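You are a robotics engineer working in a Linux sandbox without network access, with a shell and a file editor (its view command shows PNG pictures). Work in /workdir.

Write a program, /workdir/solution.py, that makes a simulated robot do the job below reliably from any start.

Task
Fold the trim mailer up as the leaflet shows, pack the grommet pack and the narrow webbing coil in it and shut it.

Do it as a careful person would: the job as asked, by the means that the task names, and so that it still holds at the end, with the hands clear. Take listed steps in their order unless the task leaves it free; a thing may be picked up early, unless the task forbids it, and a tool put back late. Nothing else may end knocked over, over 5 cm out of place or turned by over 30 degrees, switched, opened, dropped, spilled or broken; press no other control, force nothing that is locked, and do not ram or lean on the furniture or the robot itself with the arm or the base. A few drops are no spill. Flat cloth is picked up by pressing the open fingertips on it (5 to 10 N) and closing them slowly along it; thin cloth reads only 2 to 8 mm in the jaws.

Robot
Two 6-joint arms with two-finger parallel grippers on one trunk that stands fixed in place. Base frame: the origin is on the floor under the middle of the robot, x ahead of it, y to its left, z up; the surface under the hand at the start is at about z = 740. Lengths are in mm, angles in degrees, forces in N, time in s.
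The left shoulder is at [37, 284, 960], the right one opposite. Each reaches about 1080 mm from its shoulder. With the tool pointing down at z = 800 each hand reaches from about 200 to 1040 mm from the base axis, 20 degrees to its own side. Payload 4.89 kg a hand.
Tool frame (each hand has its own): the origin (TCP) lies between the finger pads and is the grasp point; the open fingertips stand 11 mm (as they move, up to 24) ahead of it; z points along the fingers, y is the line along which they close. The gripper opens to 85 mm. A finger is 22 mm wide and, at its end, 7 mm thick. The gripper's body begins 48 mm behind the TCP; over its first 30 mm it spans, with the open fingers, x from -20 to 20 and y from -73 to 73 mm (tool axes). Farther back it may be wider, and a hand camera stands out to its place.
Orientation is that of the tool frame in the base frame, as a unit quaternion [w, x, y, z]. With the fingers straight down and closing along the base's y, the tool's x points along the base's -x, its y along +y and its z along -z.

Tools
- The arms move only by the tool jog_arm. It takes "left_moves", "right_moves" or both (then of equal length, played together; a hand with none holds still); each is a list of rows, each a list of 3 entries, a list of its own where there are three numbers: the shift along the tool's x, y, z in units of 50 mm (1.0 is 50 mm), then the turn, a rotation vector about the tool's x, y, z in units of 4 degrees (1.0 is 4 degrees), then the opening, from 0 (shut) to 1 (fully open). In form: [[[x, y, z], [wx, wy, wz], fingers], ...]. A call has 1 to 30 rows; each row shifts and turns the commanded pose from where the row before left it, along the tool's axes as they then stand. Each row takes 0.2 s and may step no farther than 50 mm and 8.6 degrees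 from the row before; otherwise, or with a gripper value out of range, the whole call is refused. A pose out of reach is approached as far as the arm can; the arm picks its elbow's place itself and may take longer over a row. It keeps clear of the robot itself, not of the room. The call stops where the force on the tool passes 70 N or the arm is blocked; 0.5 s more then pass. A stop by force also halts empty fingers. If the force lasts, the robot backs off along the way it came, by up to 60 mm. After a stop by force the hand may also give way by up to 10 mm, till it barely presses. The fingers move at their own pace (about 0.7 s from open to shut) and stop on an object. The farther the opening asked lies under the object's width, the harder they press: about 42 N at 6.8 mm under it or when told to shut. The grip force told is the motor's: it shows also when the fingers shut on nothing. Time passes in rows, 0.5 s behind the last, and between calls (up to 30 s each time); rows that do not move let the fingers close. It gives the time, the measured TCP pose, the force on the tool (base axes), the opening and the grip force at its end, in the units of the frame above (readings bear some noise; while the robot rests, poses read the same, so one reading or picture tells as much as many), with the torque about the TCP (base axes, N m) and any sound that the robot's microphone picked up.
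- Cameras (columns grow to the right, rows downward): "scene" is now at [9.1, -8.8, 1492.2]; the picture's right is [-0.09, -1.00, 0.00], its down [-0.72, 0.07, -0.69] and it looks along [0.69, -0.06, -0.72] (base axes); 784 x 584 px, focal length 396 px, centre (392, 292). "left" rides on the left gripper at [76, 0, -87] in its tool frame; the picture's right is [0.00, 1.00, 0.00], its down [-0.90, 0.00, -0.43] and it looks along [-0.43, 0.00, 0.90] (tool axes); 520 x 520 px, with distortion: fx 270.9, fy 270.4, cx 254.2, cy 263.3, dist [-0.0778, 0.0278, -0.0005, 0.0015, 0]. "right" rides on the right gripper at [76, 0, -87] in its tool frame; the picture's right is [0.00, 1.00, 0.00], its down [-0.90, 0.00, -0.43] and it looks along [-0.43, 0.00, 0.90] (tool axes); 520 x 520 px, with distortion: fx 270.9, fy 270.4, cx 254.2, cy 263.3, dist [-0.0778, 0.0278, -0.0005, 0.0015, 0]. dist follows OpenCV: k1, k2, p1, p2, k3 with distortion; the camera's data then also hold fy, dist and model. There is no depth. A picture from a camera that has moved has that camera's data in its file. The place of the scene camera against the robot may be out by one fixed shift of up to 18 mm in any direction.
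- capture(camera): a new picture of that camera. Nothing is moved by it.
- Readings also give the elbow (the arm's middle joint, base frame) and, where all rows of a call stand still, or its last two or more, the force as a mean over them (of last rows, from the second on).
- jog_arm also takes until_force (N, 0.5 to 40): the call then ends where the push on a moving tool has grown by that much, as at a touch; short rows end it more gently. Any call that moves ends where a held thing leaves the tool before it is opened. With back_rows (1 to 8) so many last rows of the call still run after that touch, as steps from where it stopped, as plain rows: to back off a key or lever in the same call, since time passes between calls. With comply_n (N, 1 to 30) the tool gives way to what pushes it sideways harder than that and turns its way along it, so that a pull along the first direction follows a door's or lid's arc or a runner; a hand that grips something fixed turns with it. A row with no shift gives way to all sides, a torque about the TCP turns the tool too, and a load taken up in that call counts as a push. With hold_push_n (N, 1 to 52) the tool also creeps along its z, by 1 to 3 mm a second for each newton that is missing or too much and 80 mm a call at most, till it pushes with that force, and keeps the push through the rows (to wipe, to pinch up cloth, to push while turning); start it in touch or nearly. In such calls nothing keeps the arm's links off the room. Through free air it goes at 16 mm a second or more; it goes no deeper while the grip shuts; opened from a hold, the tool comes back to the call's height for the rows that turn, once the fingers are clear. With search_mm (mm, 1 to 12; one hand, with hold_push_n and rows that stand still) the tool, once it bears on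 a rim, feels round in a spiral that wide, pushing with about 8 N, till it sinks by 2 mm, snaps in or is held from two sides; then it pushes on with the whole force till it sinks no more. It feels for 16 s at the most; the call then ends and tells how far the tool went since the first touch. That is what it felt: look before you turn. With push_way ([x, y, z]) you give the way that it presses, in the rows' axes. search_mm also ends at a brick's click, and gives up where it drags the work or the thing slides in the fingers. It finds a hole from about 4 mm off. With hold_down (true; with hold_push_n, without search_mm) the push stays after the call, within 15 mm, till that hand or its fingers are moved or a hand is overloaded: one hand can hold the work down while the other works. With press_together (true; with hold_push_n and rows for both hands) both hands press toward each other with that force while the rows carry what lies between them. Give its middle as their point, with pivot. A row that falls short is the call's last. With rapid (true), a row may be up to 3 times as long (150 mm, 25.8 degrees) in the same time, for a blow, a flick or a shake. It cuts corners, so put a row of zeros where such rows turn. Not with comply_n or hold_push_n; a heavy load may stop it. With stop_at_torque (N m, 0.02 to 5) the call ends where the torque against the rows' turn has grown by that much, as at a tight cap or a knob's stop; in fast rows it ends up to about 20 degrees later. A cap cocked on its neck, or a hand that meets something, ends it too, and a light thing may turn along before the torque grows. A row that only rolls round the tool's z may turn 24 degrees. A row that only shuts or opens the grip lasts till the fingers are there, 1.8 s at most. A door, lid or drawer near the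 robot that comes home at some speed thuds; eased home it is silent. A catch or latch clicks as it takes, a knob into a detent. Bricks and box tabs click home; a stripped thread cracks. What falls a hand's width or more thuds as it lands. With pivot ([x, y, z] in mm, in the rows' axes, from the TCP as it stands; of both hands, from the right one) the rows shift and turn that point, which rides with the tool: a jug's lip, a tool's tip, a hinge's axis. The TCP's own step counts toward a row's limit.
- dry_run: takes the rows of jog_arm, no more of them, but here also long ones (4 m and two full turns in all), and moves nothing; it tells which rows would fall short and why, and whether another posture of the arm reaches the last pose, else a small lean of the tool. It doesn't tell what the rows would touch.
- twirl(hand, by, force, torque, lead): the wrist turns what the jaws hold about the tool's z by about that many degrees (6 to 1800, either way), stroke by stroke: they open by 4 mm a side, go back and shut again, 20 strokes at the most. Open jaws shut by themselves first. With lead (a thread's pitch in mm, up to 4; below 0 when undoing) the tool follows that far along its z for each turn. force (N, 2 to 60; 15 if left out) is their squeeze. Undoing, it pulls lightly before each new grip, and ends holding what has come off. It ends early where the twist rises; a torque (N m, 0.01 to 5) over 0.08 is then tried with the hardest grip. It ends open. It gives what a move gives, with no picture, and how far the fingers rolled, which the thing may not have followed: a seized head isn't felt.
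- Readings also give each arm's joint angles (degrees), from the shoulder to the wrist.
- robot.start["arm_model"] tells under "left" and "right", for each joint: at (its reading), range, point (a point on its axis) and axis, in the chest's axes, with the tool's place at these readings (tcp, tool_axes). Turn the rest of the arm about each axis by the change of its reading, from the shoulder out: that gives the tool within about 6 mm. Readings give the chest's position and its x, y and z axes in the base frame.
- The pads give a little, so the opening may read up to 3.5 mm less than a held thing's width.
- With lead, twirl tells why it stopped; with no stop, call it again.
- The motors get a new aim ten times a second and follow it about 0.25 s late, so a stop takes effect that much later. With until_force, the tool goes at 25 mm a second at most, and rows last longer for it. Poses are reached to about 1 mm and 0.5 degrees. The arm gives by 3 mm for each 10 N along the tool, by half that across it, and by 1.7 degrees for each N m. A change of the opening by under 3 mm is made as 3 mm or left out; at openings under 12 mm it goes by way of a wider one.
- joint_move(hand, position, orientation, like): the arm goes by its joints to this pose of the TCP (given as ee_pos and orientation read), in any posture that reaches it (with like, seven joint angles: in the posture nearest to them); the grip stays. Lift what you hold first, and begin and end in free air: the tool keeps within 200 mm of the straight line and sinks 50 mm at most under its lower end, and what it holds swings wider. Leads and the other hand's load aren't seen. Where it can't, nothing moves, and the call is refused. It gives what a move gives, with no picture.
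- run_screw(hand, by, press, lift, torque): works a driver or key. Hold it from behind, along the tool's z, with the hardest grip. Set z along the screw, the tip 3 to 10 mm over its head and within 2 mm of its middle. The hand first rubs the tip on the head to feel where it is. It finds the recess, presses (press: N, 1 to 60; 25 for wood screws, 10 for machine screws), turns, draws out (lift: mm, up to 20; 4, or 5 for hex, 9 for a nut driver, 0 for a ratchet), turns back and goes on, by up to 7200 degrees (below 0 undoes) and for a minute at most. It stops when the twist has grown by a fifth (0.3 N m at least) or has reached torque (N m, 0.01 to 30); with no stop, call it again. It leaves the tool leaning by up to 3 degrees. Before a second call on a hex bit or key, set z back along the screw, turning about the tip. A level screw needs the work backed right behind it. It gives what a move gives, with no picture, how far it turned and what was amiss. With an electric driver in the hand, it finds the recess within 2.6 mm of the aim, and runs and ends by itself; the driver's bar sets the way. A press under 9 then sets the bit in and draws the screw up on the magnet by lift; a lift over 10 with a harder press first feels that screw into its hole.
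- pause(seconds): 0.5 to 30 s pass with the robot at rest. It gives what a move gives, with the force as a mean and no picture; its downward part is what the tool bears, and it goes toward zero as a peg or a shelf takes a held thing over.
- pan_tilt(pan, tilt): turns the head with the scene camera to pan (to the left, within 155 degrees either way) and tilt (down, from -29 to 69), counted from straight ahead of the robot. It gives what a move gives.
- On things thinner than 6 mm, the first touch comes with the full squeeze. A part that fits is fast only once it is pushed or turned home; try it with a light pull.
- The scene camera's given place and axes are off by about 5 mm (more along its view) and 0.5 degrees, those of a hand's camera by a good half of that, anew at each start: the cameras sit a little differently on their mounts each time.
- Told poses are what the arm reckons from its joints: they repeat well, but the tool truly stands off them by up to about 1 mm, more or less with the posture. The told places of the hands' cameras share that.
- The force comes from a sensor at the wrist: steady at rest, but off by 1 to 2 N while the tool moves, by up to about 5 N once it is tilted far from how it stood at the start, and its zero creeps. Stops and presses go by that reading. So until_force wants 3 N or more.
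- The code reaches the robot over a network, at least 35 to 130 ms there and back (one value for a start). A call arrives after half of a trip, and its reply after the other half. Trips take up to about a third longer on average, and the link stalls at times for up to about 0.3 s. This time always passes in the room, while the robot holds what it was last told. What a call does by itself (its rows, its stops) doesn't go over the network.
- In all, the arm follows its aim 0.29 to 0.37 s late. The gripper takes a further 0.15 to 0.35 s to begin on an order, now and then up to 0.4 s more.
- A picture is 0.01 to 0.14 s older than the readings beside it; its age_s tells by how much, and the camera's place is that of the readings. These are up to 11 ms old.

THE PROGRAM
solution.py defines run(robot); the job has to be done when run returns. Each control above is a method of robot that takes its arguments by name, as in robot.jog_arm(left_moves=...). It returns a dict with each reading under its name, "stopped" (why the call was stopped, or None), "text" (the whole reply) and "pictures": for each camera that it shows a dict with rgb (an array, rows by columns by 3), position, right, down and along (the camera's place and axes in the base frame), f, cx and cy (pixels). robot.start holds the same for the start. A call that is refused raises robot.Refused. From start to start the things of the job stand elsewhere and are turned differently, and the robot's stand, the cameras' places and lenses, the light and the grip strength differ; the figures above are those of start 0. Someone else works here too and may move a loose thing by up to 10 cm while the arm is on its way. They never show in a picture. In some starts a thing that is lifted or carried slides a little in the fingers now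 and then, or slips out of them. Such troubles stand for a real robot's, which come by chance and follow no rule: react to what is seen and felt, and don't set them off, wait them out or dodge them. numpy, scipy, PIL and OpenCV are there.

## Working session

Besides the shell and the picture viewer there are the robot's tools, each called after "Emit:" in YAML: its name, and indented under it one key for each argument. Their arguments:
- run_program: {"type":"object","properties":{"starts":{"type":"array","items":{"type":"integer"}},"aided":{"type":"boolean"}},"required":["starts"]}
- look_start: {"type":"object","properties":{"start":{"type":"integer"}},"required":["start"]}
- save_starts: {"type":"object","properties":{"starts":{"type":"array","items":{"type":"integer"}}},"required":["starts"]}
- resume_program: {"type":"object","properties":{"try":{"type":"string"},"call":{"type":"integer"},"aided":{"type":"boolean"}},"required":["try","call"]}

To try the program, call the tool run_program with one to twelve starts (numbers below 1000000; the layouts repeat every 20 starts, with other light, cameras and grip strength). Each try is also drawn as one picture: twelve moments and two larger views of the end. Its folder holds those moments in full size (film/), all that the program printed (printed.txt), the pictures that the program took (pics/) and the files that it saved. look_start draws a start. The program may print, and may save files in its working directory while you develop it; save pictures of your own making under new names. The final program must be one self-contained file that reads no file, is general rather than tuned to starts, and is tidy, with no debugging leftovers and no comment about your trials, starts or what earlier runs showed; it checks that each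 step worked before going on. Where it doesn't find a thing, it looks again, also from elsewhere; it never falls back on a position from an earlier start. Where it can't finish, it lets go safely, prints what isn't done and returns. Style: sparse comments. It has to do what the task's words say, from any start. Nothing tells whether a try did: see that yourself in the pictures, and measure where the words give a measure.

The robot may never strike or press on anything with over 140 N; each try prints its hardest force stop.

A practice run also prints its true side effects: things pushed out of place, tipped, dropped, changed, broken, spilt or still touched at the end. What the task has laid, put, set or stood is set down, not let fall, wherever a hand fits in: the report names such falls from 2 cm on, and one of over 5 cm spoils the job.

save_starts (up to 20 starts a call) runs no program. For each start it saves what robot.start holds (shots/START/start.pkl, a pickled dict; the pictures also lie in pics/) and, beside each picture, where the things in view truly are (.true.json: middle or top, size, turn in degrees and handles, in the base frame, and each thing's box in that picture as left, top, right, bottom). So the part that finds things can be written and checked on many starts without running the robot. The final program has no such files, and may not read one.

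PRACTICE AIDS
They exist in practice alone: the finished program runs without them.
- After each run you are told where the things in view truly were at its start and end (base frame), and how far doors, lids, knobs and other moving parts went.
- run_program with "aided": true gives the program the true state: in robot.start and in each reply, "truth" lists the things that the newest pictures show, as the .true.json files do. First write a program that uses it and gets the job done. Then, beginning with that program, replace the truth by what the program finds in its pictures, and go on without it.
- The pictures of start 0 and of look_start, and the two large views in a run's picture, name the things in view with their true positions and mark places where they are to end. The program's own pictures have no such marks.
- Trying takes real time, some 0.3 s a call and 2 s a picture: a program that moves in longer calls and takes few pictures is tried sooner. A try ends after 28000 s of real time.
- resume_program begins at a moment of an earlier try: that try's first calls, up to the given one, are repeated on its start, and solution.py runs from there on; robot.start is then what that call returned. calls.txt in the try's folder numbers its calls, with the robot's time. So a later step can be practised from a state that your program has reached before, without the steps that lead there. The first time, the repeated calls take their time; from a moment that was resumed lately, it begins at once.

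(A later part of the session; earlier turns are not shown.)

```bash
cd /workdir; cat src/a_geom.py src/c_rig.py src/e_fold.py
```

```text
"""Folds a roll-end mailer from its flat blank, packs two articles in it and shuts it."""
from collections import Counter, namedtuple

import cv2
import numpy as np
from scipy.optimize import least_squares
from scipy.spatial.transform import Rotation

LEFT, RIGHT = -1, 1
SIDES = {LEFT: 'left', RIGHT: 'right'}
UP = np.array([0., 0., 1.])
OPEN = 85.
CARD = 2.8


class Failure(Exception):
    pass


def vec(*a):
    return np.array(a, float)


def unit(a):
    a = np.asarray(a, float)
    return a / np.linalg.norm(a)


def sind(a):
    return np.sin(np.radians(a))


def cosd(a):
    return np.cos(np.radians(a))


def wrap(a, period=360.):
    return (a + period / 2) % period - period / 2


def sweep(start, end, step):
    return np.linspace(start, end, int(abs(end - start) / step - 1e-6) + 2)[1:]


def spin(axis, angle):
    return Rotation.from_rotvec(unit(axis) * np.radians(angle)).as_matrix()


def turn_between(a, b):
    return Rotation.from_matrix(a.T @ b).as_rotvec()


def heading(angle):
    return vec(cosd(angle), sind(angle), 0)


def attitude(lean=(1, 0), tilt=0., camera=(0, -1)):
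    """Tool axes, the wrist leaning by tilt toward lean and the camera on the side named."""
    upright = np.column_stack([unit([*camera, 0]), np.cross(-UP, unit([*camera, 0])), -UP])
    return spin(np.cross(UP, [*lean, 0]), tilt) @ upright


def tip_reach(gap):
    """How far the fingertips stand ahead of the TCP."""
    return np.sqrt(57.5 ** 2 - (gap / 2 - 5.7) ** 2) - 33.


class Pose(namedtuple('Pose', 'tcp rot gap')):
    def shifted(self, shift):
        return self._replace(tcp=self.tcp + shift)

    def tip(self, finger=0):
        return self.tcp + self.rot @ [0, finger * self.gap / 2, tip_reach(self.gap)]


class Frame:
    """A place on the bench. For the mailer: u to the right, v toward the lid, z up from the bench."""

    def __init__(self, origin, yaw):
        self.origin, self.yaw = np.array(origin, float), wrap(yaw)
        self.axes = spin(UP, yaw)

    def point(self, p):
        return self.origin + np.asarray(p, float) @ self.axes.T

    def local(self, p):
        return (np.asarray(p, float) - self.origin) @ self.axes

    def pose(self, tip, rot, gap=0., finger=0):
        """The pose that puts the point between the fingertips, or the tip of one pad, at tip."""
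        rot = self.axes @ rot
        return Pose(self.point(tip) - rot @ [0, finger * gap / 2, tip_reach(gap)], rot, gap)


# The die cut: each panel's parent, a point and the way of its crease, and its outline.
WALL_V, LID_V, TUCK_V = 56.4, 114., 223.8
OUTER_U, TOP_U, INNER_U, END_U, EAR_U, WING_U = 93.4, 151.3, 158.1, 212., 89.9, 81.9


def mirrored(half):
    return half + [(-u, v) for u, v in half[::-1]]


def die_cut():
    panels = {
        'base': (None, None, None, mirrored([(OUTER_U, -WALL_V), (OUTER_U, WALL_V)])),
        'front': ('base', (0, -WALL_V), (-1, 0), mirrored(
            [(EAR_U, -WALL_V), (EAR_U, -113), (10.5, -113), (9, -107.5), (4.5, -103.5)])),
        'back': ('base', (0, WALL_V), (1, 0), mirrored([(EAR_U, WALL_V), (EAR_U, LID_V)])),
        'lid': ('back', (0, LID_V), (1, 0), mirrored([(WING_U, LID_V), (WING_U, TUCK_V)])),
        'tuck': ('lid', (0, TUCK_V), (1, 0), mirrored(
            [(76.5, TUCK_V), (76.5, 254), (74, 264), (66, 272), (56, 275)])),
    }
    ear = [(EAR_U, 59), (137, 59), (141, 63), (141, 95.5), (116, 109), (EAR_U, 111)]
    for s in (LEFT, RIGHT):
        def add(name, parent, u, outline):
            panels[name, s] = (parent, (s * u, 0), (0, -s), [(s * a, b) for a, b in outline])
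        add('front ear', 'front', EAR_U, [(u, -v) for u, v in ear])
        add('back ear', 'back', EAR_U, ear)
        add('outer', 'base', OUTER_U, [(OUTER_U, -57), (TOP_U, -57), (TOP_U, 57), (OUTER_U, 57)])
        add('top', ('outer', s), TOP_U, [(TOP_U, -53), (INNER_U, -53), (INNER_U, 53), (TOP_U, 53)])
        add('inner', ('top', s), INNER_U, [
            (INNER_U, -53), (END_U, -49.8), (END_U, -40), (215, -38), (215, -21), (END_U, -19),
            (END_U, 19), (215, 21), (215, 38), (END_U, 40), (END_U, 49.8), (INNER_U, 53)])
        add('wing', 'lid', WING_U, [(WING_U, 116.5), (89, 118), (97, 123), (107, 133), (118, 147),
                                    (129.5, 164), (129.5, 200), (WING_U, 216.5)])
    return panels


PANELS = die_cut()


def fold(angles):
    """For each panel the turn and shift that take its flat place to its folded one."""
    placed = {}
    for name, (parent, point, way, _) in PANELS.items():
        if parent is None:
            placed[name] = np.eye(3), vec(0, 0, CARD / 2)
            continue
        rot, shift = placed[parent]
        bend, point = spin([*way, 0], angles.get(name, 0.)), vec(*point, 0)
        placed[name] = rot @ bend, shift + rot @ (point - bend @ point)
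    return placed


def outlines(angles):
    return {name: np.pad(PANELS[name][3], ((0, 0), (0, 1))) @ rot.T + shift
            for name, (rot, shift) in fold(angles).items()}



def spot_on(panel, spot, angles):
    """Where a point of the flat blank lies once folded, and how its panel is turned."""
    rot, shift = fold(angles)[panel]
    return rot @ vec(*spot, 0) + shift, rot


def standoff(rot, normal):
    """How far from a face the point between the shut fingertips is when they touch it."""
    corners = [(x * a, y * b, z) for x, y, z in ((11, 7, 0), (7.5, 12.5, -7), (11, 7, -10))
               for a in (1, -1) for b in (1, -1)]
    return -(corners @ rot.T @ normal).min()


# ---------------------------------------------------------------- the robot

DOWN = np.diag([-1., 1., -1.])


def split_turn(rot):
    """The tool's lean off the vertical, and its roll away from camera-toward-the-robot."""
    axis = np.cross(-UP, rot[:, 2])
    lean = axis / max(np.linalg.norm(axis), 1e-9) * np.arccos(np.clip(-rot[2, 2], -1, 1))
    level = Rotation.from_rotvec(-lean).as_matrix() @ rot
    return np.r_[lean, np.arctan2(-level[1, 0], -level[0, 0])]


def join_turn(turn):
    return Rotation.from_rotvec(turn[:3]).as_matrix() @ spin(UP, np.degrees(turn[3])) @ DOWN


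def glide(start, goal, step):
    """Poses along a straight line; the wrist never rolls round by the far side."""
    a, b = split_turn(start.rot), split_turn(goal.rot)
    count = int(max(np.linalg.norm(goal.tcp - start.tcp) / step - 1e-6, 0)) + 1
    while True:
        poses = [Pose(start.tcp + (goal.tcp - start.tcp) * t, join_turn(a + (b - a) * t), goal.gap)
                 for t in np.linspace(0, 1, count + 1)]
        if all(np.linalg.norm(turn_between(p.rot, q.rot)) < np.radians(8.4) for p, q in zip(poses, poses[1:])):
            return poses[1:]
        count += 1


class Rig:
    def __init__(self, robot):
        self.robot, self.reading = robot, robot.start
        self.mounts = {name: np.zeros(6) for name in ('scene', 'left', 'right')}
        self.aim = {side: self.pose(side) for side in SIDES}
        self.zero = {side: np.zeros(3) for side in SIDES}
        self.clicks = 0

    def read(self, side, what):
        return np.array(self.reading[f'{SIDES[side]}_{what}'], float)

    def pose(self, side):
        rot = Rotation.from_quat(np.roll(self.read(side, 'orientation'), -1)).as_matrix()
        return Pose(self.read(side, 'ee_pos'), rot, float(np.clip(self.read(side, 'width'), 0, OPEN)))

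    def force(self, side):
        return self.read(side, 'wrist_force') - self.zero[side]

    def tare(self, side):
        self.zero[side] = self.read(side, 'wrist_force')

    def rebase(self, side):
        self.aim[side] = self.pose(side)._replace(gap=self.aim[side].gap)

    def wait(self, seconds):
        while seconds > 0:
            self.reading = self.robot.pause(seconds=float(np.clip(seconds, .5, 30)))
            seconds -= 30

    def look(self, camera):
        name = SIDES.get(camera, camera)
        return View(name, self.robot.capture(camera=name)['pictures'][name], self.mounts[name])

    def play(self, paths, **options):
        """Runs one row for each pose. Returns why the robot stopped early, if it did."""
        length = max(map(len, paths.values()))
        paths = {side: path + path[-1:] * (length - len(path)) for side, path in paths.items()}
        for first in range(0, length, 30):
            moves = {}
            for side, path in paths.items():
                rows = moves[SIDES[side] + '_moves'] = []
                for pose in path[first:first + 30]:
                    last, self.aim[side] = self.aim[side], pose
                    rows.append([((pose.tcp - last.tcp) @ last.rot / 50).tolist(),
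                                 (np.degrees(turn_between(last.rot, pose.rot)) / 4).tolist(),
                                 float(np.clip(pose.gap / OPEN, 0, 1))])
            self.reading = self.robot.jog_arm(**moves, **options)
            self.clicks += 'click' in self.reading['text'].lower()
            if self.reading['stopped']:
                for side in paths:
                    self.rebase(side)
                return self.reading['stopped']
        return None

    def path(self, side, poses, step):
        ends = [self.aim[side], *poses]
        return [pose for a, b in zip(ends, ends[1:]) for pose in glide(a, b, step)]

    def push(self, side, *poses, step=12., **options):
        """A move in touch with the work."""
        return self.play({side: self.path(side, poses, step)}, **options)

    def travel(self, goals, step=48.):
        """A move of one hand or both through free air."""
        stopped = self.play({side: self.path(side, poses, step) for side, poses in goals.items()})
        if stopped and 'left the tool' in stopped:
            stopped = self.play({side: self.path(side, poses, step) for side, poses in goals.items()})
        for side, poses in goals.items():
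            self.rebase(side)
            self.tare(side)
            if stopped or np.linalg.norm(self.aim[side].tcp - poses[-1].tcp) > 20:
                raise Failure(f'the {SIDES[side]} hand did not get where it was sent ({stopped})')

    def move(self, side, *poses, step=48.):
        self.travel({side: poses}, step)

    def grip(self, side, gap):
        self.play({side: [self.aim[side]._replace(gap=gap)]})
        return float(self.read(side, 'width'))

    def feel(self, side, shift, step=2., newtons=4.):
        """Moves on until something is touched."""
        return bool(self.push(side, self.aim[side].shifted(shift), step=step, until_force=newtons))

    def bear(self, side, load, slack=3., tries=3):
        """Leans on what the fingers touch with this force, by the arm's own give."""
        for _ in range(tries):
            missing = load + self.force(side)
            if np.linalg.norm(missing) < slack:
                break
            rot = self.aim[side].rot
            self.push(side, self.aim[side].shifted(rot @ (missing @ rot * [.2, .2, .33])), step=4.)
        return -self.force(side) @ unit(load)

    # ------------------------------------------------------------ creasing

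    def hold(self, side, spot, rot, newtons=32., over=110.):
        """Pins the floor of the mailer to the bench."""
        pose = self.box.pose((*spot, CARD + standoff(rot, UP)), rot)
        self.touch_down(side, pose, pose.shifted(over * UP))
        rig = self.rig
        rig.bear(side, -newtons * UP, slack=4., tries=2)
        self.note('borne', side)
        rig.play({side: [rig.aim[side]] * 3}, hold_push_n=newtons, hold_down=True,
                 push_way=(-UP @ rig.aim[side].rot).tolist())
        if rig.force(side)[2] < newtons * .7:
            raise Failure('the mailer could not be held down')

    def let_go(self, side):
        rig = self.rig
        rig.push(side, rig.aim[side].shifted(rig.pose(side).tcp - rig.aim[side].tcp + 3 * UP), step=5.)

    def at_edge(self, flap, angle, rot, overlap=0., depth=0.):
        """The pose whose outer pad lies behind the flap's free edge, reaching overlap past it."""
        point, turn = spot_on(flap.panel, flap.spot, {**self.angles, flap.crease: angle})
        outward, inner = turn @ unit([*flap.outward, 0]), turn[:, 2]
        tip = point - depth * outward - inner * min(overlap / 5, CARD / 2)
        tip = tip + overlap * (rot[:, 2] if rot[:, 2] @ inner < 0 else -outward)
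        return self.box.pose(tip, rot, flap.gap, np.sign(rot[:2, 1] @ flap.outward))

    def pry(self, side, flap, rot, stages, newtons):
        """Lifts a flap off the bench by the friction of one pad against its edge."""
        rig, outward = self.rig, unit([*flap.outward, 0])
        start = self.at_edge(flap, 0, rot, depth=-8)
        self.touch_down(side, start, start.shifted(70 * UP))
        if not rig.feel(side, self.box.axes @ (-16 * outward + .2 * UP), step=1.5):
            raise Failure('the edge of a flap was not felt')
        miss = rig.aim[side].tcp - self.at_edge(flap, 0, rot).tcp
        self.note('edge', side, miss)
        depth, last = 0., 0.
        for angle in (0, *stages):
            turn = spot_on(flap.panel, flap.spot, {flap.crease: last})[1]
            bearing = rig.force(side) @ self.box.axes @ turn @ outward
            depth += np.clip(.3 * (newtons * cosd(2 * last) - bearing), -1., 2.)
            rig.push(side, *[self.at_edge(flap, a, rot, depth=depth).shifted(miss)
                             for a in sweep(last, angle, 5)], step=4. + last / 2)
            last = angle
            self.note('pry %d %.1f' % (angle, depth), side)

    def raise_back(self):
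        rig, flap = self.rig, Flap(('wing', RIGHT), (111, 206.4), (.33, .94), 'back', 60.)
        self.hold(LEFT, (10, -40), attitude((0, -1), 58), over=60.)
        self.note('held')
        self.pry(RIGHT, flap, attitude(flap.outward, 12, (.94, -.33)), (2, 4.5, 8, 13, 20, 30, 45), 7.)

        def pose(angle):
            t = np.clip((angle - 45) / 35, 0, 1)
            rot = attitude((.33 + .6 * t, .94), 12 + 3 * t, (.94, -.33 * (1 - t)))
            return self.at_edge(flap._replace(outward=(.33 * (1 - t), .94)), angle, rot, 22 * t, 4 * (1 - t))
        for a0, a1 in ((45, 62), (62, 80), (80, 110), (110, 130), (130, 139)):
            rig.push(RIGHT, *map(pose, sweep(a0, a1, 6)), step=20.)
            self.note('back %d' % a1, RIGHT)
        assert rig.force(RIGHT) @ rig.force(RIGHT) > 2
        for k in range(3):
            rig.wait(30)
            self.note('waited', RIGHT)
            rig.push(RIGHT, *map(pose, sweep(139, 80, 10)), step=30.)
            rig.push(RIGHT, rig.aim[RIGHT].shifted(self.box.axes @ vec(0, 25, 0)), step=30.)
            self.note('rest')
            if k < 2:
                rig.push(RIGHT, *map(pose, sweep(80, 139, 8)), step=25.)
        rig.move(RIGHT, rig.aim[RIGHT].shifted(self.box.axes @ vec(50, 0, 40)))
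        self.let_go(LEFT)
        rig.move(LEFT, rig.aim[LEFT].shifted(self.box.axes @ vec(0, -40, 60)))
        self.note('done')
```

```bash
cd /workdir; cat src/d_job.py; cat src/b_sight.py; cat dev/model.py
```

```text
# ---------------------------------------------------------------- the job

BENCH_Z = 740.
BENCH_DEPTH = 390.
OVERHANG = 32.
BLANK = np.vstack(list(outlines({}).values()))
NOOK = vec(141, 57, 0)

Flap = namedtuple('Flap', 'panel spot outward crease gap')


def rolled(angle):
    """The fingers straight down, the camera turned this far from the front toward the right."""
    return attitude(camera=(sind(angle), -cosd(angle)))


def in_reach(side, point, slack=0.):
    return np.hypot(point[0] - 60, point[1] + side * 420) < 880 + slack


class Job:
    def __init__(self, robot):
        self.rig = Rig(robot)
        self.box = self.bench = None
        self.angles, self.level = {}, {}

    def rest_pose(self, side):
        return Frame([430, 0, BENCH_Z], -90).pose((side * 450, 0, 270), rolled(0), OPEN)

    def find_blank(self):
        rig = self.rig
        for pan, tilt in ((0, 46), (0, 46), (12, 50), (-12, 42)):
            rig.reading = rig.robot.pan_tilt(pan=pan, tilt=tilt)
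            view = rig.look('scene')
            frame, score = search_blank(view, BENCH_Z)
            if score > .65:
                self.box = fit_card([view], frame, {}, reaches=(6, 4, 3))[0]
                return
            rig.travel({side: [self.rest_pose(side)] for side in SIDES})
        raise Failure('the blank was not found')

    def view_blank(self, roll, height):
        middle = self.box.point((0, 30, 0))
        over = Frame([min(middle[0], 740), np.clip(middle[1], -120, 120), middle[2]], -90)
        self.rig.travel({side: [over.pose((side * 140, 0, height), attitude(
            (side, 0), 12, (side * sind(roll), -cosd(roll))))] for side in SIDES})
        return [self.rig.look(side) for side in SIDES]

    def survey_blank(self):
        """Looks at the flat blank from above and notes where it and the bench edge are."""
        for roll, height in ((-15, 190), (-15, 230), (20, 260)):
            views = self.view_blank(roll, height)
            frame, score = max((search_blank(view, self.box.origin[2]) for view in views), key=lambda f: f[1])
            frame, _, support = fit_card(views, frame, {}, calibrate=SIDES.values())
            for view in views:
                self.bench = self.bench or find_bench_edge(view, frame)
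            if score > .4 and sum(support.values()) > 180:
                self.box = frame
                if self.bench:
                    return views
            else:
                self.find_blank()
        raise Failure('the blank was not seen clearly from above')

    def work_place(self):
        return Frame(self.bench.point((0, 113 - OVERHANG, 0)), self.bench.yaw)

    def blank_way(self, turn):
        """The blank's places as it turns and goes to the front edge, clear of the back of the bench."""
        def home(yaw):
            depths = (BLANK @ spin(UP, yaw - self.bench.yaw).T)[:, 1]
            return vec(0, min(-OVERHANG - depths.min(), BENCH_DEPTH - depths.max(), 135), 0)
        away = self.bench.local(self.box.origin) - home(self.box.yaw)
        count = int(max(abs(turn) / 6, np.linalg.norm(away) / 12, 2)) + 1
        return [Frame(self.bench.point(home(self.box.yaw + turn * t) + away * (1 - t) ** 2), self.box.yaw + turn * t)
                for t in np.linspace(0, 1, count + 1)]

    def plan_shift(self):
        """Picks two opposite nooks of the blank, one for each hand, and the way they can take it."""
        wanted, plans = wrap(self.bench.yaw - self.box.yaw), []
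        for signs in ((1, 1, 0), (1, -1, 0), (-1, 1, 0), (-1, -1, 0)):
            nooks = {side: side * NOOK * signs for side in SIDES}
            slant = wrap(self.box.yaw + 90 + np.degrees(np.arctan2(*nooks[RIGHT][1::-1])))
            turn = np.clip(slant + wanted, -72, 72) - slant
            way = self.blank_way(turn)
            if abs(slant) < 75 and abs(turn) > min(abs(wanted), 15) - 1e-3 and all(
                    in_reach(side, place.point(nooks[side] * 1.15)) for side in SIDES for place in way):
                plans.append((abs(turn) - abs(slant + turn / 2) / 100, nooks, way, turn))
        return max(plans, key=lambda plan: plan[0])[1:] if plans else None

    def touch_down(self, side, pose, *before):
        self.rig.move(side, *before, pose.shifted(6 * UP))
        if not self.rig.feel(side, -14 * UP):
            raise Failure('the fingers touched nothing where they were to press')

    def draw_nearer(self):
        """Slides the blank toward the robot under a fingertip."""
        rig, side = self.rig, RIGHT if self.box.origin[1] < 0 else LEFT
        pose = Frame(self.box.origin, -90).pose((0, 0, CARD), attitude((0, -1), 25))
        rig.move(-side, self.rest_pose(-side))
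        self.touch_down(side, pose, pose.shifted(60 * UP))
        rig.bear(side, -9 * UP, tries=1)
        pull = 110 * unit(self.work_place().origin - self.box.origin)
        rig.push(side, rig.aim[side].shifted(pull), step=10.)
        rig.move(side, rig.aim[side].shifted(40 * UP))
        self.box = Frame(self.box.origin + .6 * pull, self.box.yaw)

    def shift_blank(self, nooks, way, turn):
        """Steers the blank between two fingertips set on the bench beside it."""
        rig = self.rig
        quarter = round(wrap(self.bench.yaw - self.box.yaw - turn / 2) / 90)
        half = vec(11, 7, 0) if quarter % 2 else vec(7, 11, 0)

        def pose(side, place, play, z):
            tip = nooks[side] + np.sign(nooks[side]) * (half + play)
            return place.pose(tip + (z - place.origin[2]) * UP, rolled(90 * quarter))
        z = self.box.origin[2]
        rig.travel({side: [pose(side, way[0], 8, z + height) for height in (70, 7)] for side in SIDES})
        for side in SIDES:
            on_bench = self.bench.local(rig.aim[side].tip())[1] > 10
            if side not in self.level and on_bench and rig.feel(side, -14 * UP):
                self.level[side] = rig.pose(side).tip()[2]
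        if not self.level:
            raise Failure('the bench top was not felt')
        self.bench.origin[2] = z = min(self.level.values())
        low = {side: min(self.level.get(side, z), z + 1.5) + .5 for side in SIDES}
        rig.play({side: rig.path(side, [pose(side, way[0], 8, low[side])]
                                 + [pose(side, place, 1.5, low[side]) for place in way], 50.) for side in SIDES})
        rig.travel({side: [pose(side, way[-1], 4, z + height) for height in (2, 40)] for side in SIDES})
        self.box = Frame([*way[-1].origin[:2], z], way[-1].yaw)

    def line_up(self):
        """Brings the blank square to the front edge of the bench, its front wall overhanging."""
        for _ in range(8):
            views = self.survey_blank()
            off = self.work_place().local(self.box.origin)
            if self.level and abs(off[0]) < 20 and abs(off[1]) < 6 and abs(wrap(self.box.yaw - self.bench.yaw)) < 3:
                return self.calibrate(views + self.view_blank(80, 170))
            plan = self.plan_shift()
            if plan:
                self.shift_blank(*plan)
            else:
                self.draw_nearer()
        raise Failure('the blank could not be lined up')

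    def calibrate(self, views):
        """The flat blank, seen from several sides, tells how each hand's camera truly sits."""
        self.box, _, support = fit_card(views, self.box, {}, calibrate=SIDES.values())
        if sum(support.values()) < 300:
            raise Failure('the cameras could not be set by the blank')


# ---------------------------------------------------------------- pictures

class View:
    """One picture. mount corrects the camera's told place: a shift and a turn in its own axes."""

    def __init__(self, name, shot, mount):
        self.name, self.mount = name, mount
        self.rgb = np.asarray(shot['rgb'])[..., :3].astype(np.float32)
        self.place = np.array(shot['position'], float)
        self.axes = Rotation.from_matrix(np.column_stack(
            [shot['right'], shot['down'], shot['along']])).as_matrix()
        self.focal = vec(shot['f'], shot.get('fy') or shot['f'])
        self.centre = vec(shot['cx'], shot['cy'])
        self.dist = np.zeros(5) if shot.get('dist') is None else np.array(shot['dist'], float)
        self.warmth = self.rgb[..., 0] - self.rgb[..., 2]
        red, green, blue = cv2.split(cv2.GaussianBlur(self.rgb, (0, 0), .7))
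        hue, sat, val = cv2.split(cv2.cvtColor(cv2.merge([red, green, blue]) / 255, cv2.COLOR_RGB2HSV))
        self.bench = (hue > 170) & (hue < 250) & (sat > .05) & (val > .2)
        self.dark = val < .2
        pack = (hue < 70) & (hue + 22 * sat > 57.5) & (hue > 42) & (sat > .22) & (val > .35)
        coil = ((hue > 350) | (hue < 29)) & (sat > .58) & (val > .28)
        card = (hue > 22) & (hue < 50) & (sat > .17) & (val > .25) & ~pack & ~coil
        self.masks = {'card': card, 'pack': pack, 'coil': coil}

    def eye(self):
        return self.place + self.axes @ self.mount[:3]

    def project(self, points):
        axes = self.axes @ Rotation.from_rotvec(np.radians(self.mount[3:])).as_matrix()
        seen = (np.asarray(points, float) - self.eye()) @ axes
        depth = np.maximum(seen[..., 2], 20.)
        x, y = np.clip(seen[..., 0] / depth, -3, 3), np.clip(seen[..., 1] / depth, -3, 3)
        k1, k2, p1, p2, k3 = self.dist
        r = x * x + y * y
        gain = 1 + r * (k1 + r * (k2 + r * k3))
        bent = np.stack([x * gain + 2 * p1 * x * y + p2 * (r + 2 * x * x),
                         y * gain + 2 * p2 * x * y + p1 * (r + 2 * y * y)], -1)
        return self.centre + self.focal * bent

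    def inside(self, pixels, margin=0):
        size = vec(*self.warmth.shape[::-1])
        return ((pixels >= margin) & (pixels <= size - 1 - margin)).all(-1)

    def sample(self, image, pixels):
        where = pixels.astype(np.float32).reshape(len(pixels), -1, 2)
        return cv2.remap(image.astype(np.float32), where, None, cv2.INTER_LINEAR).reshape(pixels.shape[:-1])

    def chart(self, image, xs, ys, z):
        """The image laid onto a level plane; rows run along x, columns along y."""
        grid = np.stack(np.broadcast_arrays(xs[:, None], ys[None, :], z), -1)
        return self.sample(image, self.project(grid))

    def paint(self, solids):
        mask = np.zeros(self.warmth.shape, np.uint8)
        for top, bottom in solids:
            a, b = (np.round(self.project(face) * 8).astype(np.int32) for face in (top, bottom))
            sides = np.stack([a, np.roll(a, 1, 0), np.roll(b, 1, 0), b], 1)
            for face in [a, b, *sides]:
                cv2.fillPoly(mask, [face], 1, shift=3)
        return mask


def densify(outline, step):
    """Points along a closed outline, with the way it runs at each, clear of its corners."""
    points, ways = [], []
    for a, b in zip(np.array(outline, float), np.roll(np.array(outline, float), -1, 0)):
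        n = int(np.linalg.norm(b - a) / step)
        points += [a + (b - a) * (k + .5) / n for k in range(n)]
        ways += [unit(b - a)] * n
    return np.pad(points, ((0, 0), (0, 1))), np.pad(ways, ((0, 0), (0, 1)))


RIMS = {name: densify(panel[3], 5.) for name, panel in PANELS.items()}
RIM_PANEL = [name for name, (points, _) in RIMS.items() for _ in points]


def card_rims(frame, angles):
    """Points on the middle of every card edge, with the edge's way and the panel's normal."""
    points, ways, normals = [], [], []
    for name, (rot, shift) in fold(angles).items():
        points.append(RIMS[name][0] @ rot.T + shift)
        ways.append(RIMS[name][1] @ rot.T)
        normals.append(np.tile(rot[:, 2], (len(points[-1]), 1)))
    return frame.point(np.vstack(points)), np.vstack(ways) @ frame.axes.T, np.vstack(normals) @ frame.axes.T


def card_solids(frame, angles):
    placed = fold(angles)
    return [tuple(frame.point(outline + s * CARD / 2 * placed[name][0][:, 2]) for s in (1, -1))
            for name, outline in outlines(angles).items()]


def find_edges(view, pixels, outward, reach):
    """Along each outward line, where the warm card gives way to the blue bench."""
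    steps = np.arange(-reach - 3, reach + 3.01, .5)
    line = pixels[:, None] + outward[:, None] * steps[None, :, None]
    warmth = view.sample(view.warmth, line)
    bench, card = view.sample(view.bench, line), view.sample(view.masks['card'], line)
    drop = (warmth[:, 4:-8] - warmth[:, 8:-4]) * (bench[:, 12:] > .5) * (card[:, :-12] > .5)
    best = np.argmax(drop * (1 - .3 * np.abs(steps[6:-6]) / reach), 1)
    rows = np.arange(len(pixels))
    window = warmth[rows[:, None], best[:, None] + np.arange(13)]
    high, low = window[:, :2].mean(1), window[:, -2:].mean(1)
    share = np.clip((window - low[:, None]) / np.maximum(high - low, 1)[:, None], 0, 1)
    return steps[best] - .25 + share.sum(1) / 2, (drop[rows, best] > 15) & (high - low > 30)


def match_outline(view, frame, angles, reach):
    """Pairs the model's outline against the bench with the one in the picture."""
    points, ways, normals = card_rims(frame, angles)
    middle = view.project(points)
    along = view.project(points + ways) - middle
    across = along[:, ::-1] * [1, -1] / np.maximum(np.linalg.norm(along, axis=1), 1e-6)[:, None]
    model = view.paint(card_solids(frame, angles))
    thick = ((view.project(points + normals * CARD / 2) - middle) * across).sum(1)
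    clear = np.abs(thick)[:, None] + 2.
    covered = [view.sample(model, middle + s * across * clear) > .5 for s in (1, -1)]
    side = np.where(covered[0], -1, 1)
    face, outward = np.where(thick * side > 0, CARD / 2, -CARD / 2), across * side[:, None]
    pixels = view.project(points + normals * face[:, None])
    keep = np.flatnonzero((covered[0] != covered[1]) & view.inside(pixels, 5)
                          & (view.sample(model, pixels + 4 * outward) < .5))
    if not len(keep):
        return keep, face[keep], outward[keep], pixels[keep]
    offset, found = find_edges(view, pixels[keep], outward[keep], reach)
    keep = keep[found]
    return keep, face[keep], outward[keep], pixels[keep] + outward[keep] * offset[found, None]


def fit_card(views, frame, angles, loose=(), calibrate=(), reaches=(10, 5, 3)):
    """Fits the mailer's place, the loose creases and the named cameras' mounts to the pictures.

    Returns the frame, the angles and, for each panel, how many edge points agree.
    """
    mounts = list({view.name: view.mount for view in views if view.name in calibrate}.values())
    start = np.concatenate([frame.origin[:2], [frame.yaw], [angles.get(n, 0.) for n in loose], *mounts])
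    spread = np.concatenate([[30, 30, 10], [20] * len(loose), [3, 3, 6, .4, .4, .4] * len(mounts)])
    prior = np.where(np.arange(len(start)) < 3 + len(loose), start, 0.)

    def state(x):
        for k, mount in enumerate(mounts):
            mount[:] = x[3 + len(loose) + 6 * k:][:6]
        return Frame([x[0], x[1], frame.origin[2]], x[2]), {**angles, **dict(zip(loose, x[3:]))}

    def misses(x, matches):
        points, _, normals = card_rims(*state(x))
        return np.concatenate([
            ((view.project(points[keep] + normals[keep] * face[:, None]) - found) * outward).sum(1)
            for view, (keep, face, outward, found) in zip(views, matches)])

    x = start
    for reach in reaches:
        matches = [match_outline(view, *state(x), reach) for view in views]
        x = least_squares(lambda y: np.r_[misses(y, matches), (y - prior) / spread], x, loss='soft_l1',
                          f_scale=reach / 6, x_scale=spread, max_nfev=12).x
    good = np.concatenate([match[0] for match in matches])[np.abs(misses(x, matches)) < 1.3]
    return (*state(x), Counter(RIM_PANEL[k] for k in good))


def search_blank(view, z):
    """The rough place of the flat blank, at any turn."""
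    cell = 4.
    xs, ys = np.arange(200, 1400, cell), np.arange(-800, 800, cell)
    votes = view.chart(view.masks['card'], xs, ys, z) - view.chart(view.bench, xs, ys, z)
    best = (-np.inf,)
    for yaw in range(0, 360, 4):
        shape = np.zeros((161, 161), np.uint8)
        for outline in outlines({}).values():
            corners = (outline @ spin(UP, yaw).T)[:, 1::-1] / cell + 80
            cv2.fillPoly(shape, [np.round(corners).astype(np.int32)], 1)
        ring = cv2.dilate(shape, np.ones((13, 13), np.uint8)) - shape
        pattern = (shape / shape.sum() - ring / ring.sum()).astype(np.float32)
        _, score, _, (col, row) = cv2.minMaxLoc(cv2.matchTemplate(votes, pattern, cv2.TM_CCORR))
        best = max(best, (score / 2, xs[row + 80], ys[col + 80], yaw))
    return Frame([best[1], best[2], z], best[3]), best[0]


def find_bench_edge(view, blank):
    """The near edge of the bench top, as a frame on it with v pointing inward."""
    xs, ys, z = np.arange(380., 760.), np.arange(-400., 401., 6.), blank.origin[2]
    warmth, bench = view.chart(view.warmth, xs, ys, z), view.chart(view.bench, xs, ys, z) > .5
    if bench.sum() < 500:
        return None
    blue = (bench & (warmth < np.median(warmth[bench]) / 2)).astype(np.float32)
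    hidden = cv2.dilate(view.paint(card_solids(blank, {})) | view.dark, np.ones((9, 9), np.uint8))
    other = (1 - blue) * view.chart(1 - hidden, xs, ys, z)
    before, after = cv2.blur(other, (1, 21))[:-22], cv2.blur(blue, (1, 21))[22:]
    rows = np.argmax(before + after, 0)
    sure = (before + after).max(0) > 1.8
    x, y = xs[rows[sure] + 11], ys[sure]
    if len(x) < 15:
        return None
    near = np.percentile(x, 30)
    line = least_squares(lambda p: p[0] + p[1] * y - x, [near, 0.], loss='cauchy', f_scale=2.)
    if (np.abs(line.fun) < 4).sum() < 15:
        return None
    return Frame([line.x[0], 0, z], -90 - np.degrees(np.arctan(line.x[1])))
import sys,pickle,json
exec(open('/workdir/src/a_geom.py').read())
from scipy.spatial import cKDTree
from PIL import Image
np.set_printoptions(suppress=True,linewidth=160)
AM=pickle.load(open('/workdir/shots/0/start.pkl','rb'))['arm_model']
NAME={LEFT:'left',RIGHT:'right'}
def fk(s,q):
    m=AM[NAME[s]]; R=np.eye(3); t=np.zeros(3); pts=[]; axs=[]
    for i in range(7):
        if i==2: continue
        p=np.array(m['point'][i]); a=np.array(m['axis'][i]); pts.append(R@p+t+[0,0,960]); axs.append(R@a)
        B=spin(a,q[i]-m['at'][i]); t=t+R@(p-B@p); R=R@B
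    return R@np.array(m['tcp'])+t+[0,0,960], R@np.array(m['tool_axes']).T, pts, axs
def ik(s,p,R,q0=None):
    m=AM[NAME[s]]; q=np.array(m['at'] if q0 is None else q0,float); idx=[0,1,3,4,5,6]; rg=np.array(m['range'])
    for it in range(120):
        P,Q,pts,axs=fk(s,q); e=np.r_[p-P,200*Rotation.from_matrix(R@Q.T).as_rotvec()]
        if np.linalg.norm(e)<.2: break
        J=np.array([np.r_[np.cross(a,P-o),200*a] for o,a in zip(pts,axs)]).T
        e=e*min(1,40/np.linalg.norm(e))
        q[idx]+=np.degrees(np.linalg.solve(J.T@J+25*np.eye(6),J.T@e)); q=np.clip(q,rg[:,0],rg[:,1])
    return q,np.linalg.norm(e)
def prism(poly,hx,x0=0):
    return np.array([(x0+sx*hx,y,z) for sx in(-1,1) for y,z in poly],float)
def cyl(r,z0,z1): return np.array([(r*cosd(a),r*sind(a),z) for z in(z0,z1) for a in range(0,360,30)])
def bar(a,b,r):
    a,b=np.array(a,float),np.array(b,float); d=unit(b-a); n=np.array([-d[1],d[0]])
    return [a-d*r*.7+n*r*.7,a+n*r,b+n*r,b+d*r*.7+n*r*.7,b+d*r*.7-n*r*.7,b-n*r,a-n*r,a-d*r*.7-n*r*.7]
def parts(gap):
    T=tip_reach(gap); g=gap/2; P={}
    ph=np.arcsin((g-5.7)/57.5); d=np.arcsin(37/57.5)-ph
    k=np.array([30.6,-83.5])+np.array([[np.cos(d),-np.sin(d)],[np.sin(d),np.cos(d)]])@[31.5,-4.1]
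    for s in(-1,1):
        f=lambda L:[(s*y,z) for y,z in L]
        P['pad',s]=prism(f([(g,T),(g+7,T),(g+7,T-38),(g,T-38)]),11)
        P['backing',s]=prism(f([(g+7,T-7),(g+12.5,T-7),(g+12.5,T-40),(g+7,T-40)]),7.5)
        P['follower',s]=prism(f([(g+2,T-38),(g+13,T-39),(g+30,T-46),(g+32,T-53),(g+2,T-53)]),13.5)
        P['coupler',s]=prism(f(bar((g+26,T-51),k+[1,-3],6.5)),13.5)
        P['link',s]=prism(f(bar((g+7.5,T-45),(13.2,-77.5),6)),19.5)
    P['palm']=prism([(-22,-52),(22,-52),(42,-85),(37,-100),(-37,-100),(-42,-85)],15)
    P['body']=cyl(38,-100,-215)
    P['block']=prism([(-20,-85),(20,-85),(20,-128),(-20,-128)],14,-42)
    P['camera']=np.array([(x,y,z) for y in(-20,20) for x,z in((65,-96),(88,-85),(102,-112),(80,-123),(37,-130),(37,-118))],float)
    return P
from scipy.spatial import ConvexHull
_c={}
def cloud(gap):
    gap=round(gap)
    if gap not in _c:
        o={}
        for n,V in parts(gap).items():
            H=ConvexHull(V); L=[]; st=2 if n[0] in('pad','backing') else 4
            for a,b,c in V[H.simplices]:
                m=int(max(np.linalg.norm(b-a),np.linalg.norm(c-a))/st)+1
                i,j=np.meshgrid(range(m+1),range(m+1)); k=i+j<=m
                L.append(a+np.outer(i[k]/m,b-a)+np.outer(j[k]/m,c-a))
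            L=np.vstack(L); o[n]=L[np.unique(np.round(L/st*2),axis=0,return_index=True)[1]]
        _c[gap]=o
    return _c[gap]
def pdist(P,poly):
    poly=np.array(poly,float); a=poly; b=np.roll(poly,-1,0); d=b-a
    w=P[:,None,:2]-a; t=np.clip((w*d).sum(-1)/(d*d).sum(-1),0,1); e=np.linalg.norm(w-t[...,None]*d,axis=-1).min(1)
    with np.errstate(all='ignore'):
        ins=(((a[:,1]>P[:,1:2])!=(b[:,1]>P[:,1:2]))&(P[:,:1]<a[:,0]+(P[:,1:2]-a[:,1])*d[:,0]/d[:,1])).sum(1)%2==1
    e[ins]=0; return np.hypot(e,P[:,2])-CARD/2
def tcp(tip,R,gap,finger=0): return np.array(tip,float)-R@[0,finger*gap/2,tip_reach(gap)]
def nm(n): return n if isinstance(n,str) else n[0]+'LR'[n[1]>0]
def arm_caps(s,q):
    P,Q,pts,axs=fk(s,q); z=Q[:,2]
    sh=pts[1]; el=pts[2]; w1=pts[3]; w2=pts[4]; w3=pts[5]
    return [(sh,el+(sh-el)@axs[1]*axs[1],60),(el,w1,45),(w1,w2,45),(w2,w3,45),(w3+(w3-P)*.15,P-z*100,42)]
def segd(a,b,c,d):
    t=np.linspace(0,1,25)[:,None]; return cKDTree(a+t*(b-a)).query(c+t*(d-c))[0].min()
M0=Frame([632,0,740],-90)
def chk(tag,angles,hands,M=M0,lim=12,q0=None):
    pl=fold(angles); out=[]; W={}; Q={}
    for s,(p,R,gap) in hands.items():
        C={n:V@R.T+p for n,V in cloud(gap).items()}; W[s]=np.vstack(list(C.values())); L=[]
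        for pn,(r,t) in pl.items():
            best=min((pdist((V-t)@r,PANELS[pn][3]).min(),nm(n)) for n,V in C.items())
            if best[0]<lim: L.append('%s:%s %.0f'%(nm(pn),best[1],best[0]))
        low=min((V[:,2].min(),nm(n)) for n,V in C.items() if n[0] not in('pad','backing'))
        Q[s],e=ik(s,M.point(p),M.axes@R)
        out.append('%s[%s] low %s %.0f q%s%s'%('LR'[s>0],', '.join(L),low[1],low[0],np.round(Q[s][[0,3,4,5,6]]).astype(int).tolist(),' UNREACH' if e>1 else ''))
    if len(W)==2:
        d=min(segd(a,b,c,d)-r1-r2 for a,b,r1 in arm_caps(LEFT,Q[LEFT]) for c,d,r2 in arm_caps(RIGHT,Q[RIGHT]))
        out.append('hands %.0f arms %.0f'%(cKDTree(W[LEFT]).query(W[RIGHT][::3])[0].min(),d))
    print(tag,' | '.join(out))
def draw(angles,hands,az=-60,el=25,S=1.3,size=(520,420),c=(0,20,80)):
    f=-vec(cosd(el)*cosd(az),cosd(el)*sind(az),sind(el)); r=unit(np.cross(f,UP)); d=np.cross(f,r)
    img=np.full((size[1],size[0],3),235,np.uint8); Z=np.full(img.shape[:2],1e9)
    def face(V,col):
        n=np.cross(V[1]-V[0],V[-1]-V[0])
        if len(V)>3: n=np.cross(V-V.mean(0),np.roll(V,-1,0)-V.mean(0)).sum(0)
        if np.linalg.norm(n)<1e-6: return
        n=unit(n); Pp=np.c_[(V-c)@r*S+size[0]/2,(V-c)@d*S+size[1]/2]
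        m=np.zeros(img.shape[:2],np.uint8); cv2.fillPoly(m,[np.round(Pp).astype(np.int32)],1)
        if len(V)>3: cv2.polylines(m,[np.round(Pp).astype(np.int32)],True,2)
        y,x=np.nonzero(m)
        if abs(n@f)<.02 or not len(x): return
        z=((V[0]-c)@n-(x-size[0]/2)/S*(r@n)-(y-size[1]/2)/S*(d@n))/(f@n); k=z<Z[y,x]; y,x=y[k],x[k]
        Z[y,x]=z[k]; img[y,x]=np.outer(np.where(m[y,x]==2,.4,1),np.array(col)*(.55+.45*abs(n@unit([.3,-.5,.8]))))
    for V in outlines(angles).values(): face(V,(225,175,110))
    for s,(p,R,gap) in hands.items():
        for n,V in parts(gap).items():
            V=V@R.T+p
            for t in ConvexHull(V).simplices: face(V[t],(230,60,60) if n[0]=='pad' else (90,110,150) if s>0 else (100,140,100))
    return img
def sheet(ims,n=3,path='/workdir/z.png'):
    ims=list(ims)
    while len(ims)%n: ims.append(np.zeros_like(ims[0]))
    Image.fromarray(np.vstack([np.hstack(ims[i:i+n]) for i in range(0,len(ims),n)])).save(path)
def H(tip,R,gap=0,finger=0): return (tcp(tip,R,gap,finger),R,gap)
def table(h,edge=-81):
    p,R,gap=h; best=(99,'')
    for n,V in cloud(gap).items():
        if n[0] in('pad','backing'): continue
        V=V@R.T+p; d=np.where(V[:,1]>edge,V[:,2],np.hypot(np.maximum(V[:,2],0),V[:,1]-edge)).min(); best=min(best,(round(d),nm(n)))
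    return best
_s={}
def sparse(gap):
    gap=round(gap)
    if gap not in _s:
        V=np.vstack([V for n,V in cloud(gap).items()]); V=V[np.unique(np.round(V/5),axis=0,return_index=True)[1]]
        _s[gap]=V[V[:,2]<tip_reach(gap)-18]
    return _s[gap]
def clear(h,As,skip=(),edge=-81):
    p,R,gap=h; V=sparse(gap)@R.T+p
    best=np.where(V[:,1]>edge,V[:,2],np.hypot(np.maximum(V[:,2],0),V[:,1]-edge)).min()-3+5
    for A in As:
        for pn,(r,t) in fold(A).items():
            if pn in skip or abs(r[2,2])>.999 and t[2]<2: continue
            L=(V-t)@r; L=L[np.abs(L[:,2])<best+2]
            if len(L): best=min(best,pdist(L,PANELS[pn][3]).min())
    return best
def att(az,tilt,roll): return attitude((cosd(az),sind(az)),tilt,(sind(roll),-cosd(roll)))
def job0():
    g=globals(); src=''.join(open('/workdir/src/'+f).read() for f in sorted(os.listdir('/workdir/src')) if f.endswith('.py') and f[0]>'a' and f[0]!='z'); exec(src,g)
    J=Job.__new__(Job); J.box=Frame([0,0,0],0); J.angles={}; return J
import os
```

```bash
cd /workdir; cat runs/018_start10/printed.txt | head -60; cat runs/018_start10/calls.txt | head -60; ls runs/018_start10 runs/018_start10/film; nproc; cat dev/v.py
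```

```text
 27.3 borne |  | 639,1 y-90 | L(-2,-4,23) R(-0,0,0) [ 11.1 -39.2  12.2]  
 28.7 held |  | 639,1 y-90 | L(-3,-4,33) R(-0,1,0)   
 34.6 edge [ 0.2 -0.5 -0.2] |  | 639,1 y-90 | L(-3,-4,33) R(0,2,0) [101.9 178.9   7.5]  stopped in row 8 (right hand): the force on the to
 35.6 pry 0 1.7 |  | 639,1 y-90 | L(-3,-3,33) R(2,4,0) [102.  178.5   7.5]  
 36.7 pry 2 2.4 |  | 639,1 y-90 | L(-3,-3,33) R(2,6,-1) [102.  178.1  12.8]  
 37.8 pry 4 2.7 | B=3 lid=2 Rlidwg=2 | 639,1 y-90 | L(-3,-4,32) R(2,6,-1) [101.8 177.5  19.2]  
 38.9 pry 8 2.9 | B=5 lid=4 Rlidwg=3 | 639,1 y-90 | L(-3,-3,32) R(2,6,-1) [101.7 176.4  28.5]  
 40.0 pry 13 3.1 | B=7 lid=7 Rlidwg=5 | 639,1 y-90 | L(-3,-4,32) R(1,7,0) [101.6 173.8  40.4]  
 41.1 pry 20 3.0 | B=12 lid=11 Rlidwg=5 | 639,1 y-90 | L(-3,-4,33) R(2,6,0) [101.8 168.4  57.8]  
 42.3 pry 30 2.8 | B=19 lid=14 Rlidwg=6 | 639,1 y-90 | L(-3,-4,32) R(2,5,-0) [101.8 157.7  81. ]  
 43.6 pry 45 2.6 | B=34 lid=14 Rlidwg=7 | 639,0 y-90 | L(-3,-3,33) R(2,5,1) [102.  134.1 112.2]  
 45.8 back 62 | B=8 lid=11 | 639,0 y-90 | L(-3,-4,32) R(-0,0,-1) [104.9  95.8 127. ]  
 47.1 back 80 | B=8 | 639,0 y-90 | L(-3,-4,33) R(-0,-0,0) [113.   51.3 132.1]  
 48.9 back 110 | B=8 | 639,0 y-90 | L(-3,-3,32) R(-0,1,-1) [112.9 -14.7 127.4]  
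 50.4 back 130 | B=8 | 639,0 y-90 | L(-3,-3,32) R(-0,0,0) [113.  -53.6 105.5]  
 51.5 back 139 | B=8 | 639,0 y-90 | L(-3,-3,32) R(-0,0,-0) [112.7 -68.1  91.5]  
Traceback (most recent call last):
  File "solution.py", line 734, in run
    try: f(job, job.rig)
         ~^^^^^^^^^^^^^^
  File "solution.py", line 743, in run
    job.raise_back()
    ~~~~~~~~~~~~~~^^
  File "solution.py", line 697, in raise_back
    assert rig.force(RIGHT) @ rig.force(RIGHT) > 2
           ^^^^^^^^^^^^^^^^^^^^^^^^^^^^^^^^^^^^^^^
AssertionError
1 1.1 s pan_tilt
2 1.2 s capture
3 3.7 s jog_arm
4 3.7 s capture
5 3.8 s capture
6 7.0 s jog_arm
7 8.8 s jog_arm
8 10.5 s jog_arm
9 13.0 s jog_arm
10 14.2 s jog_arm
11 15.7 s jog_arm
12 15.7 s capture
13 15.8 s capture
14 20.0 s jog_arm
15 23.5 s jog_arm
16 25.2 s jog_arm
17 26.3 s jog_arm
18 27.3 s jog_arm
19 28.7 s jog_arm
20 30.7 s jog_arm
21 32.5 s jog_arm
22 34.6 s jog_arm
23 35.6 s jog_arm
24 36.7 s jog_arm
25 37.8 s jog_arm
26 38.9 s jog_arm
27 40.0 s jog_arm
28 41.1 s jog_arm
29 42.3 s jog_arm
30 43.6 s jog_arm
31 45.8 s jog_arm
32 47.1 s jog_arm
33 48.9 s jog_arm
34 50.4 s jog_arm
35 51.5 s jog_arm
runs/018_start10:
calls.txt
film
film.png
printed.txt
solution.py

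runs/018_start10/film:
00_16s.png
01_24s.png
02_24s.png
03_29s.png
04_35s.png
05_35s.png
06_40s.png
07_40s.png
08_46s.png
09_52s.png
10_52s.png
11_52s.png
2
import json,pickle,time,sys,glob
from PIL import Image
for f in ('a_geom','b_sight'): exec(open('/workdir/src/%s.py'%f).read())
np.set_printoptions(suppress=True,linewidth=170,precision=2)
def load(p,mount=None):
    d=json.load(open(p+'.json')); d['rgb']=np.array(Image.open(p+'.png').convert('RGB'))
    return View(p.split('_')[-1],d,np.zeros(6) if mount is None else mount)
def truth(i):
    return {t['name']:t for t in json.load(open('/workdir/shots/%d/pics/000_scene.true.json'%i))['things']}
def overlay(v,frame,angles,S=2,reach=3):
    im=cv2.resize(v.rgb.astype(np.uint8),None,fx=S,fy=S,interpolation=cv2.INTER_CUBIC)
    for o in outlines(angles).values():
        P=densify(o[:,:2],3)[0] if 0 else np.vstack([np.linspace(a,b,8) for a,b in zip(o,np.roll(o,-1,0))])
        cv2.polylines(im,[np.round(((v.project(frame.point(P))+.5)*S-.5)*8).astype(np.int32)],True,(255,255,255),1,cv2.LINE_AA,3)
    for p in match_outline(v,frame,angles,reach)[3]: cv2.circle(im,tuple(np.round((p+.5)*S-.5).astype(int).tolist()),1,(255,0,0),-1)
    return im
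def sheet(ims,n=3,path='/workdir/z.png'):
    ims=list(ims); h=max(i.shape[0] for i in ims); w=max(i.shape[1] for i in ims)
    ims=[np.pad(i,((0,h-i.shape[0]),(0,w-i.shape[1]),(0,0))) for i in ims]
    while len(ims)%n: ims.append(np.zeros_like(ims[0]))
    Image.fromarray(np.vstack([np.hstack(ims[i:i+n]) for i in range(0,len(ims),n)])).save(path)
```

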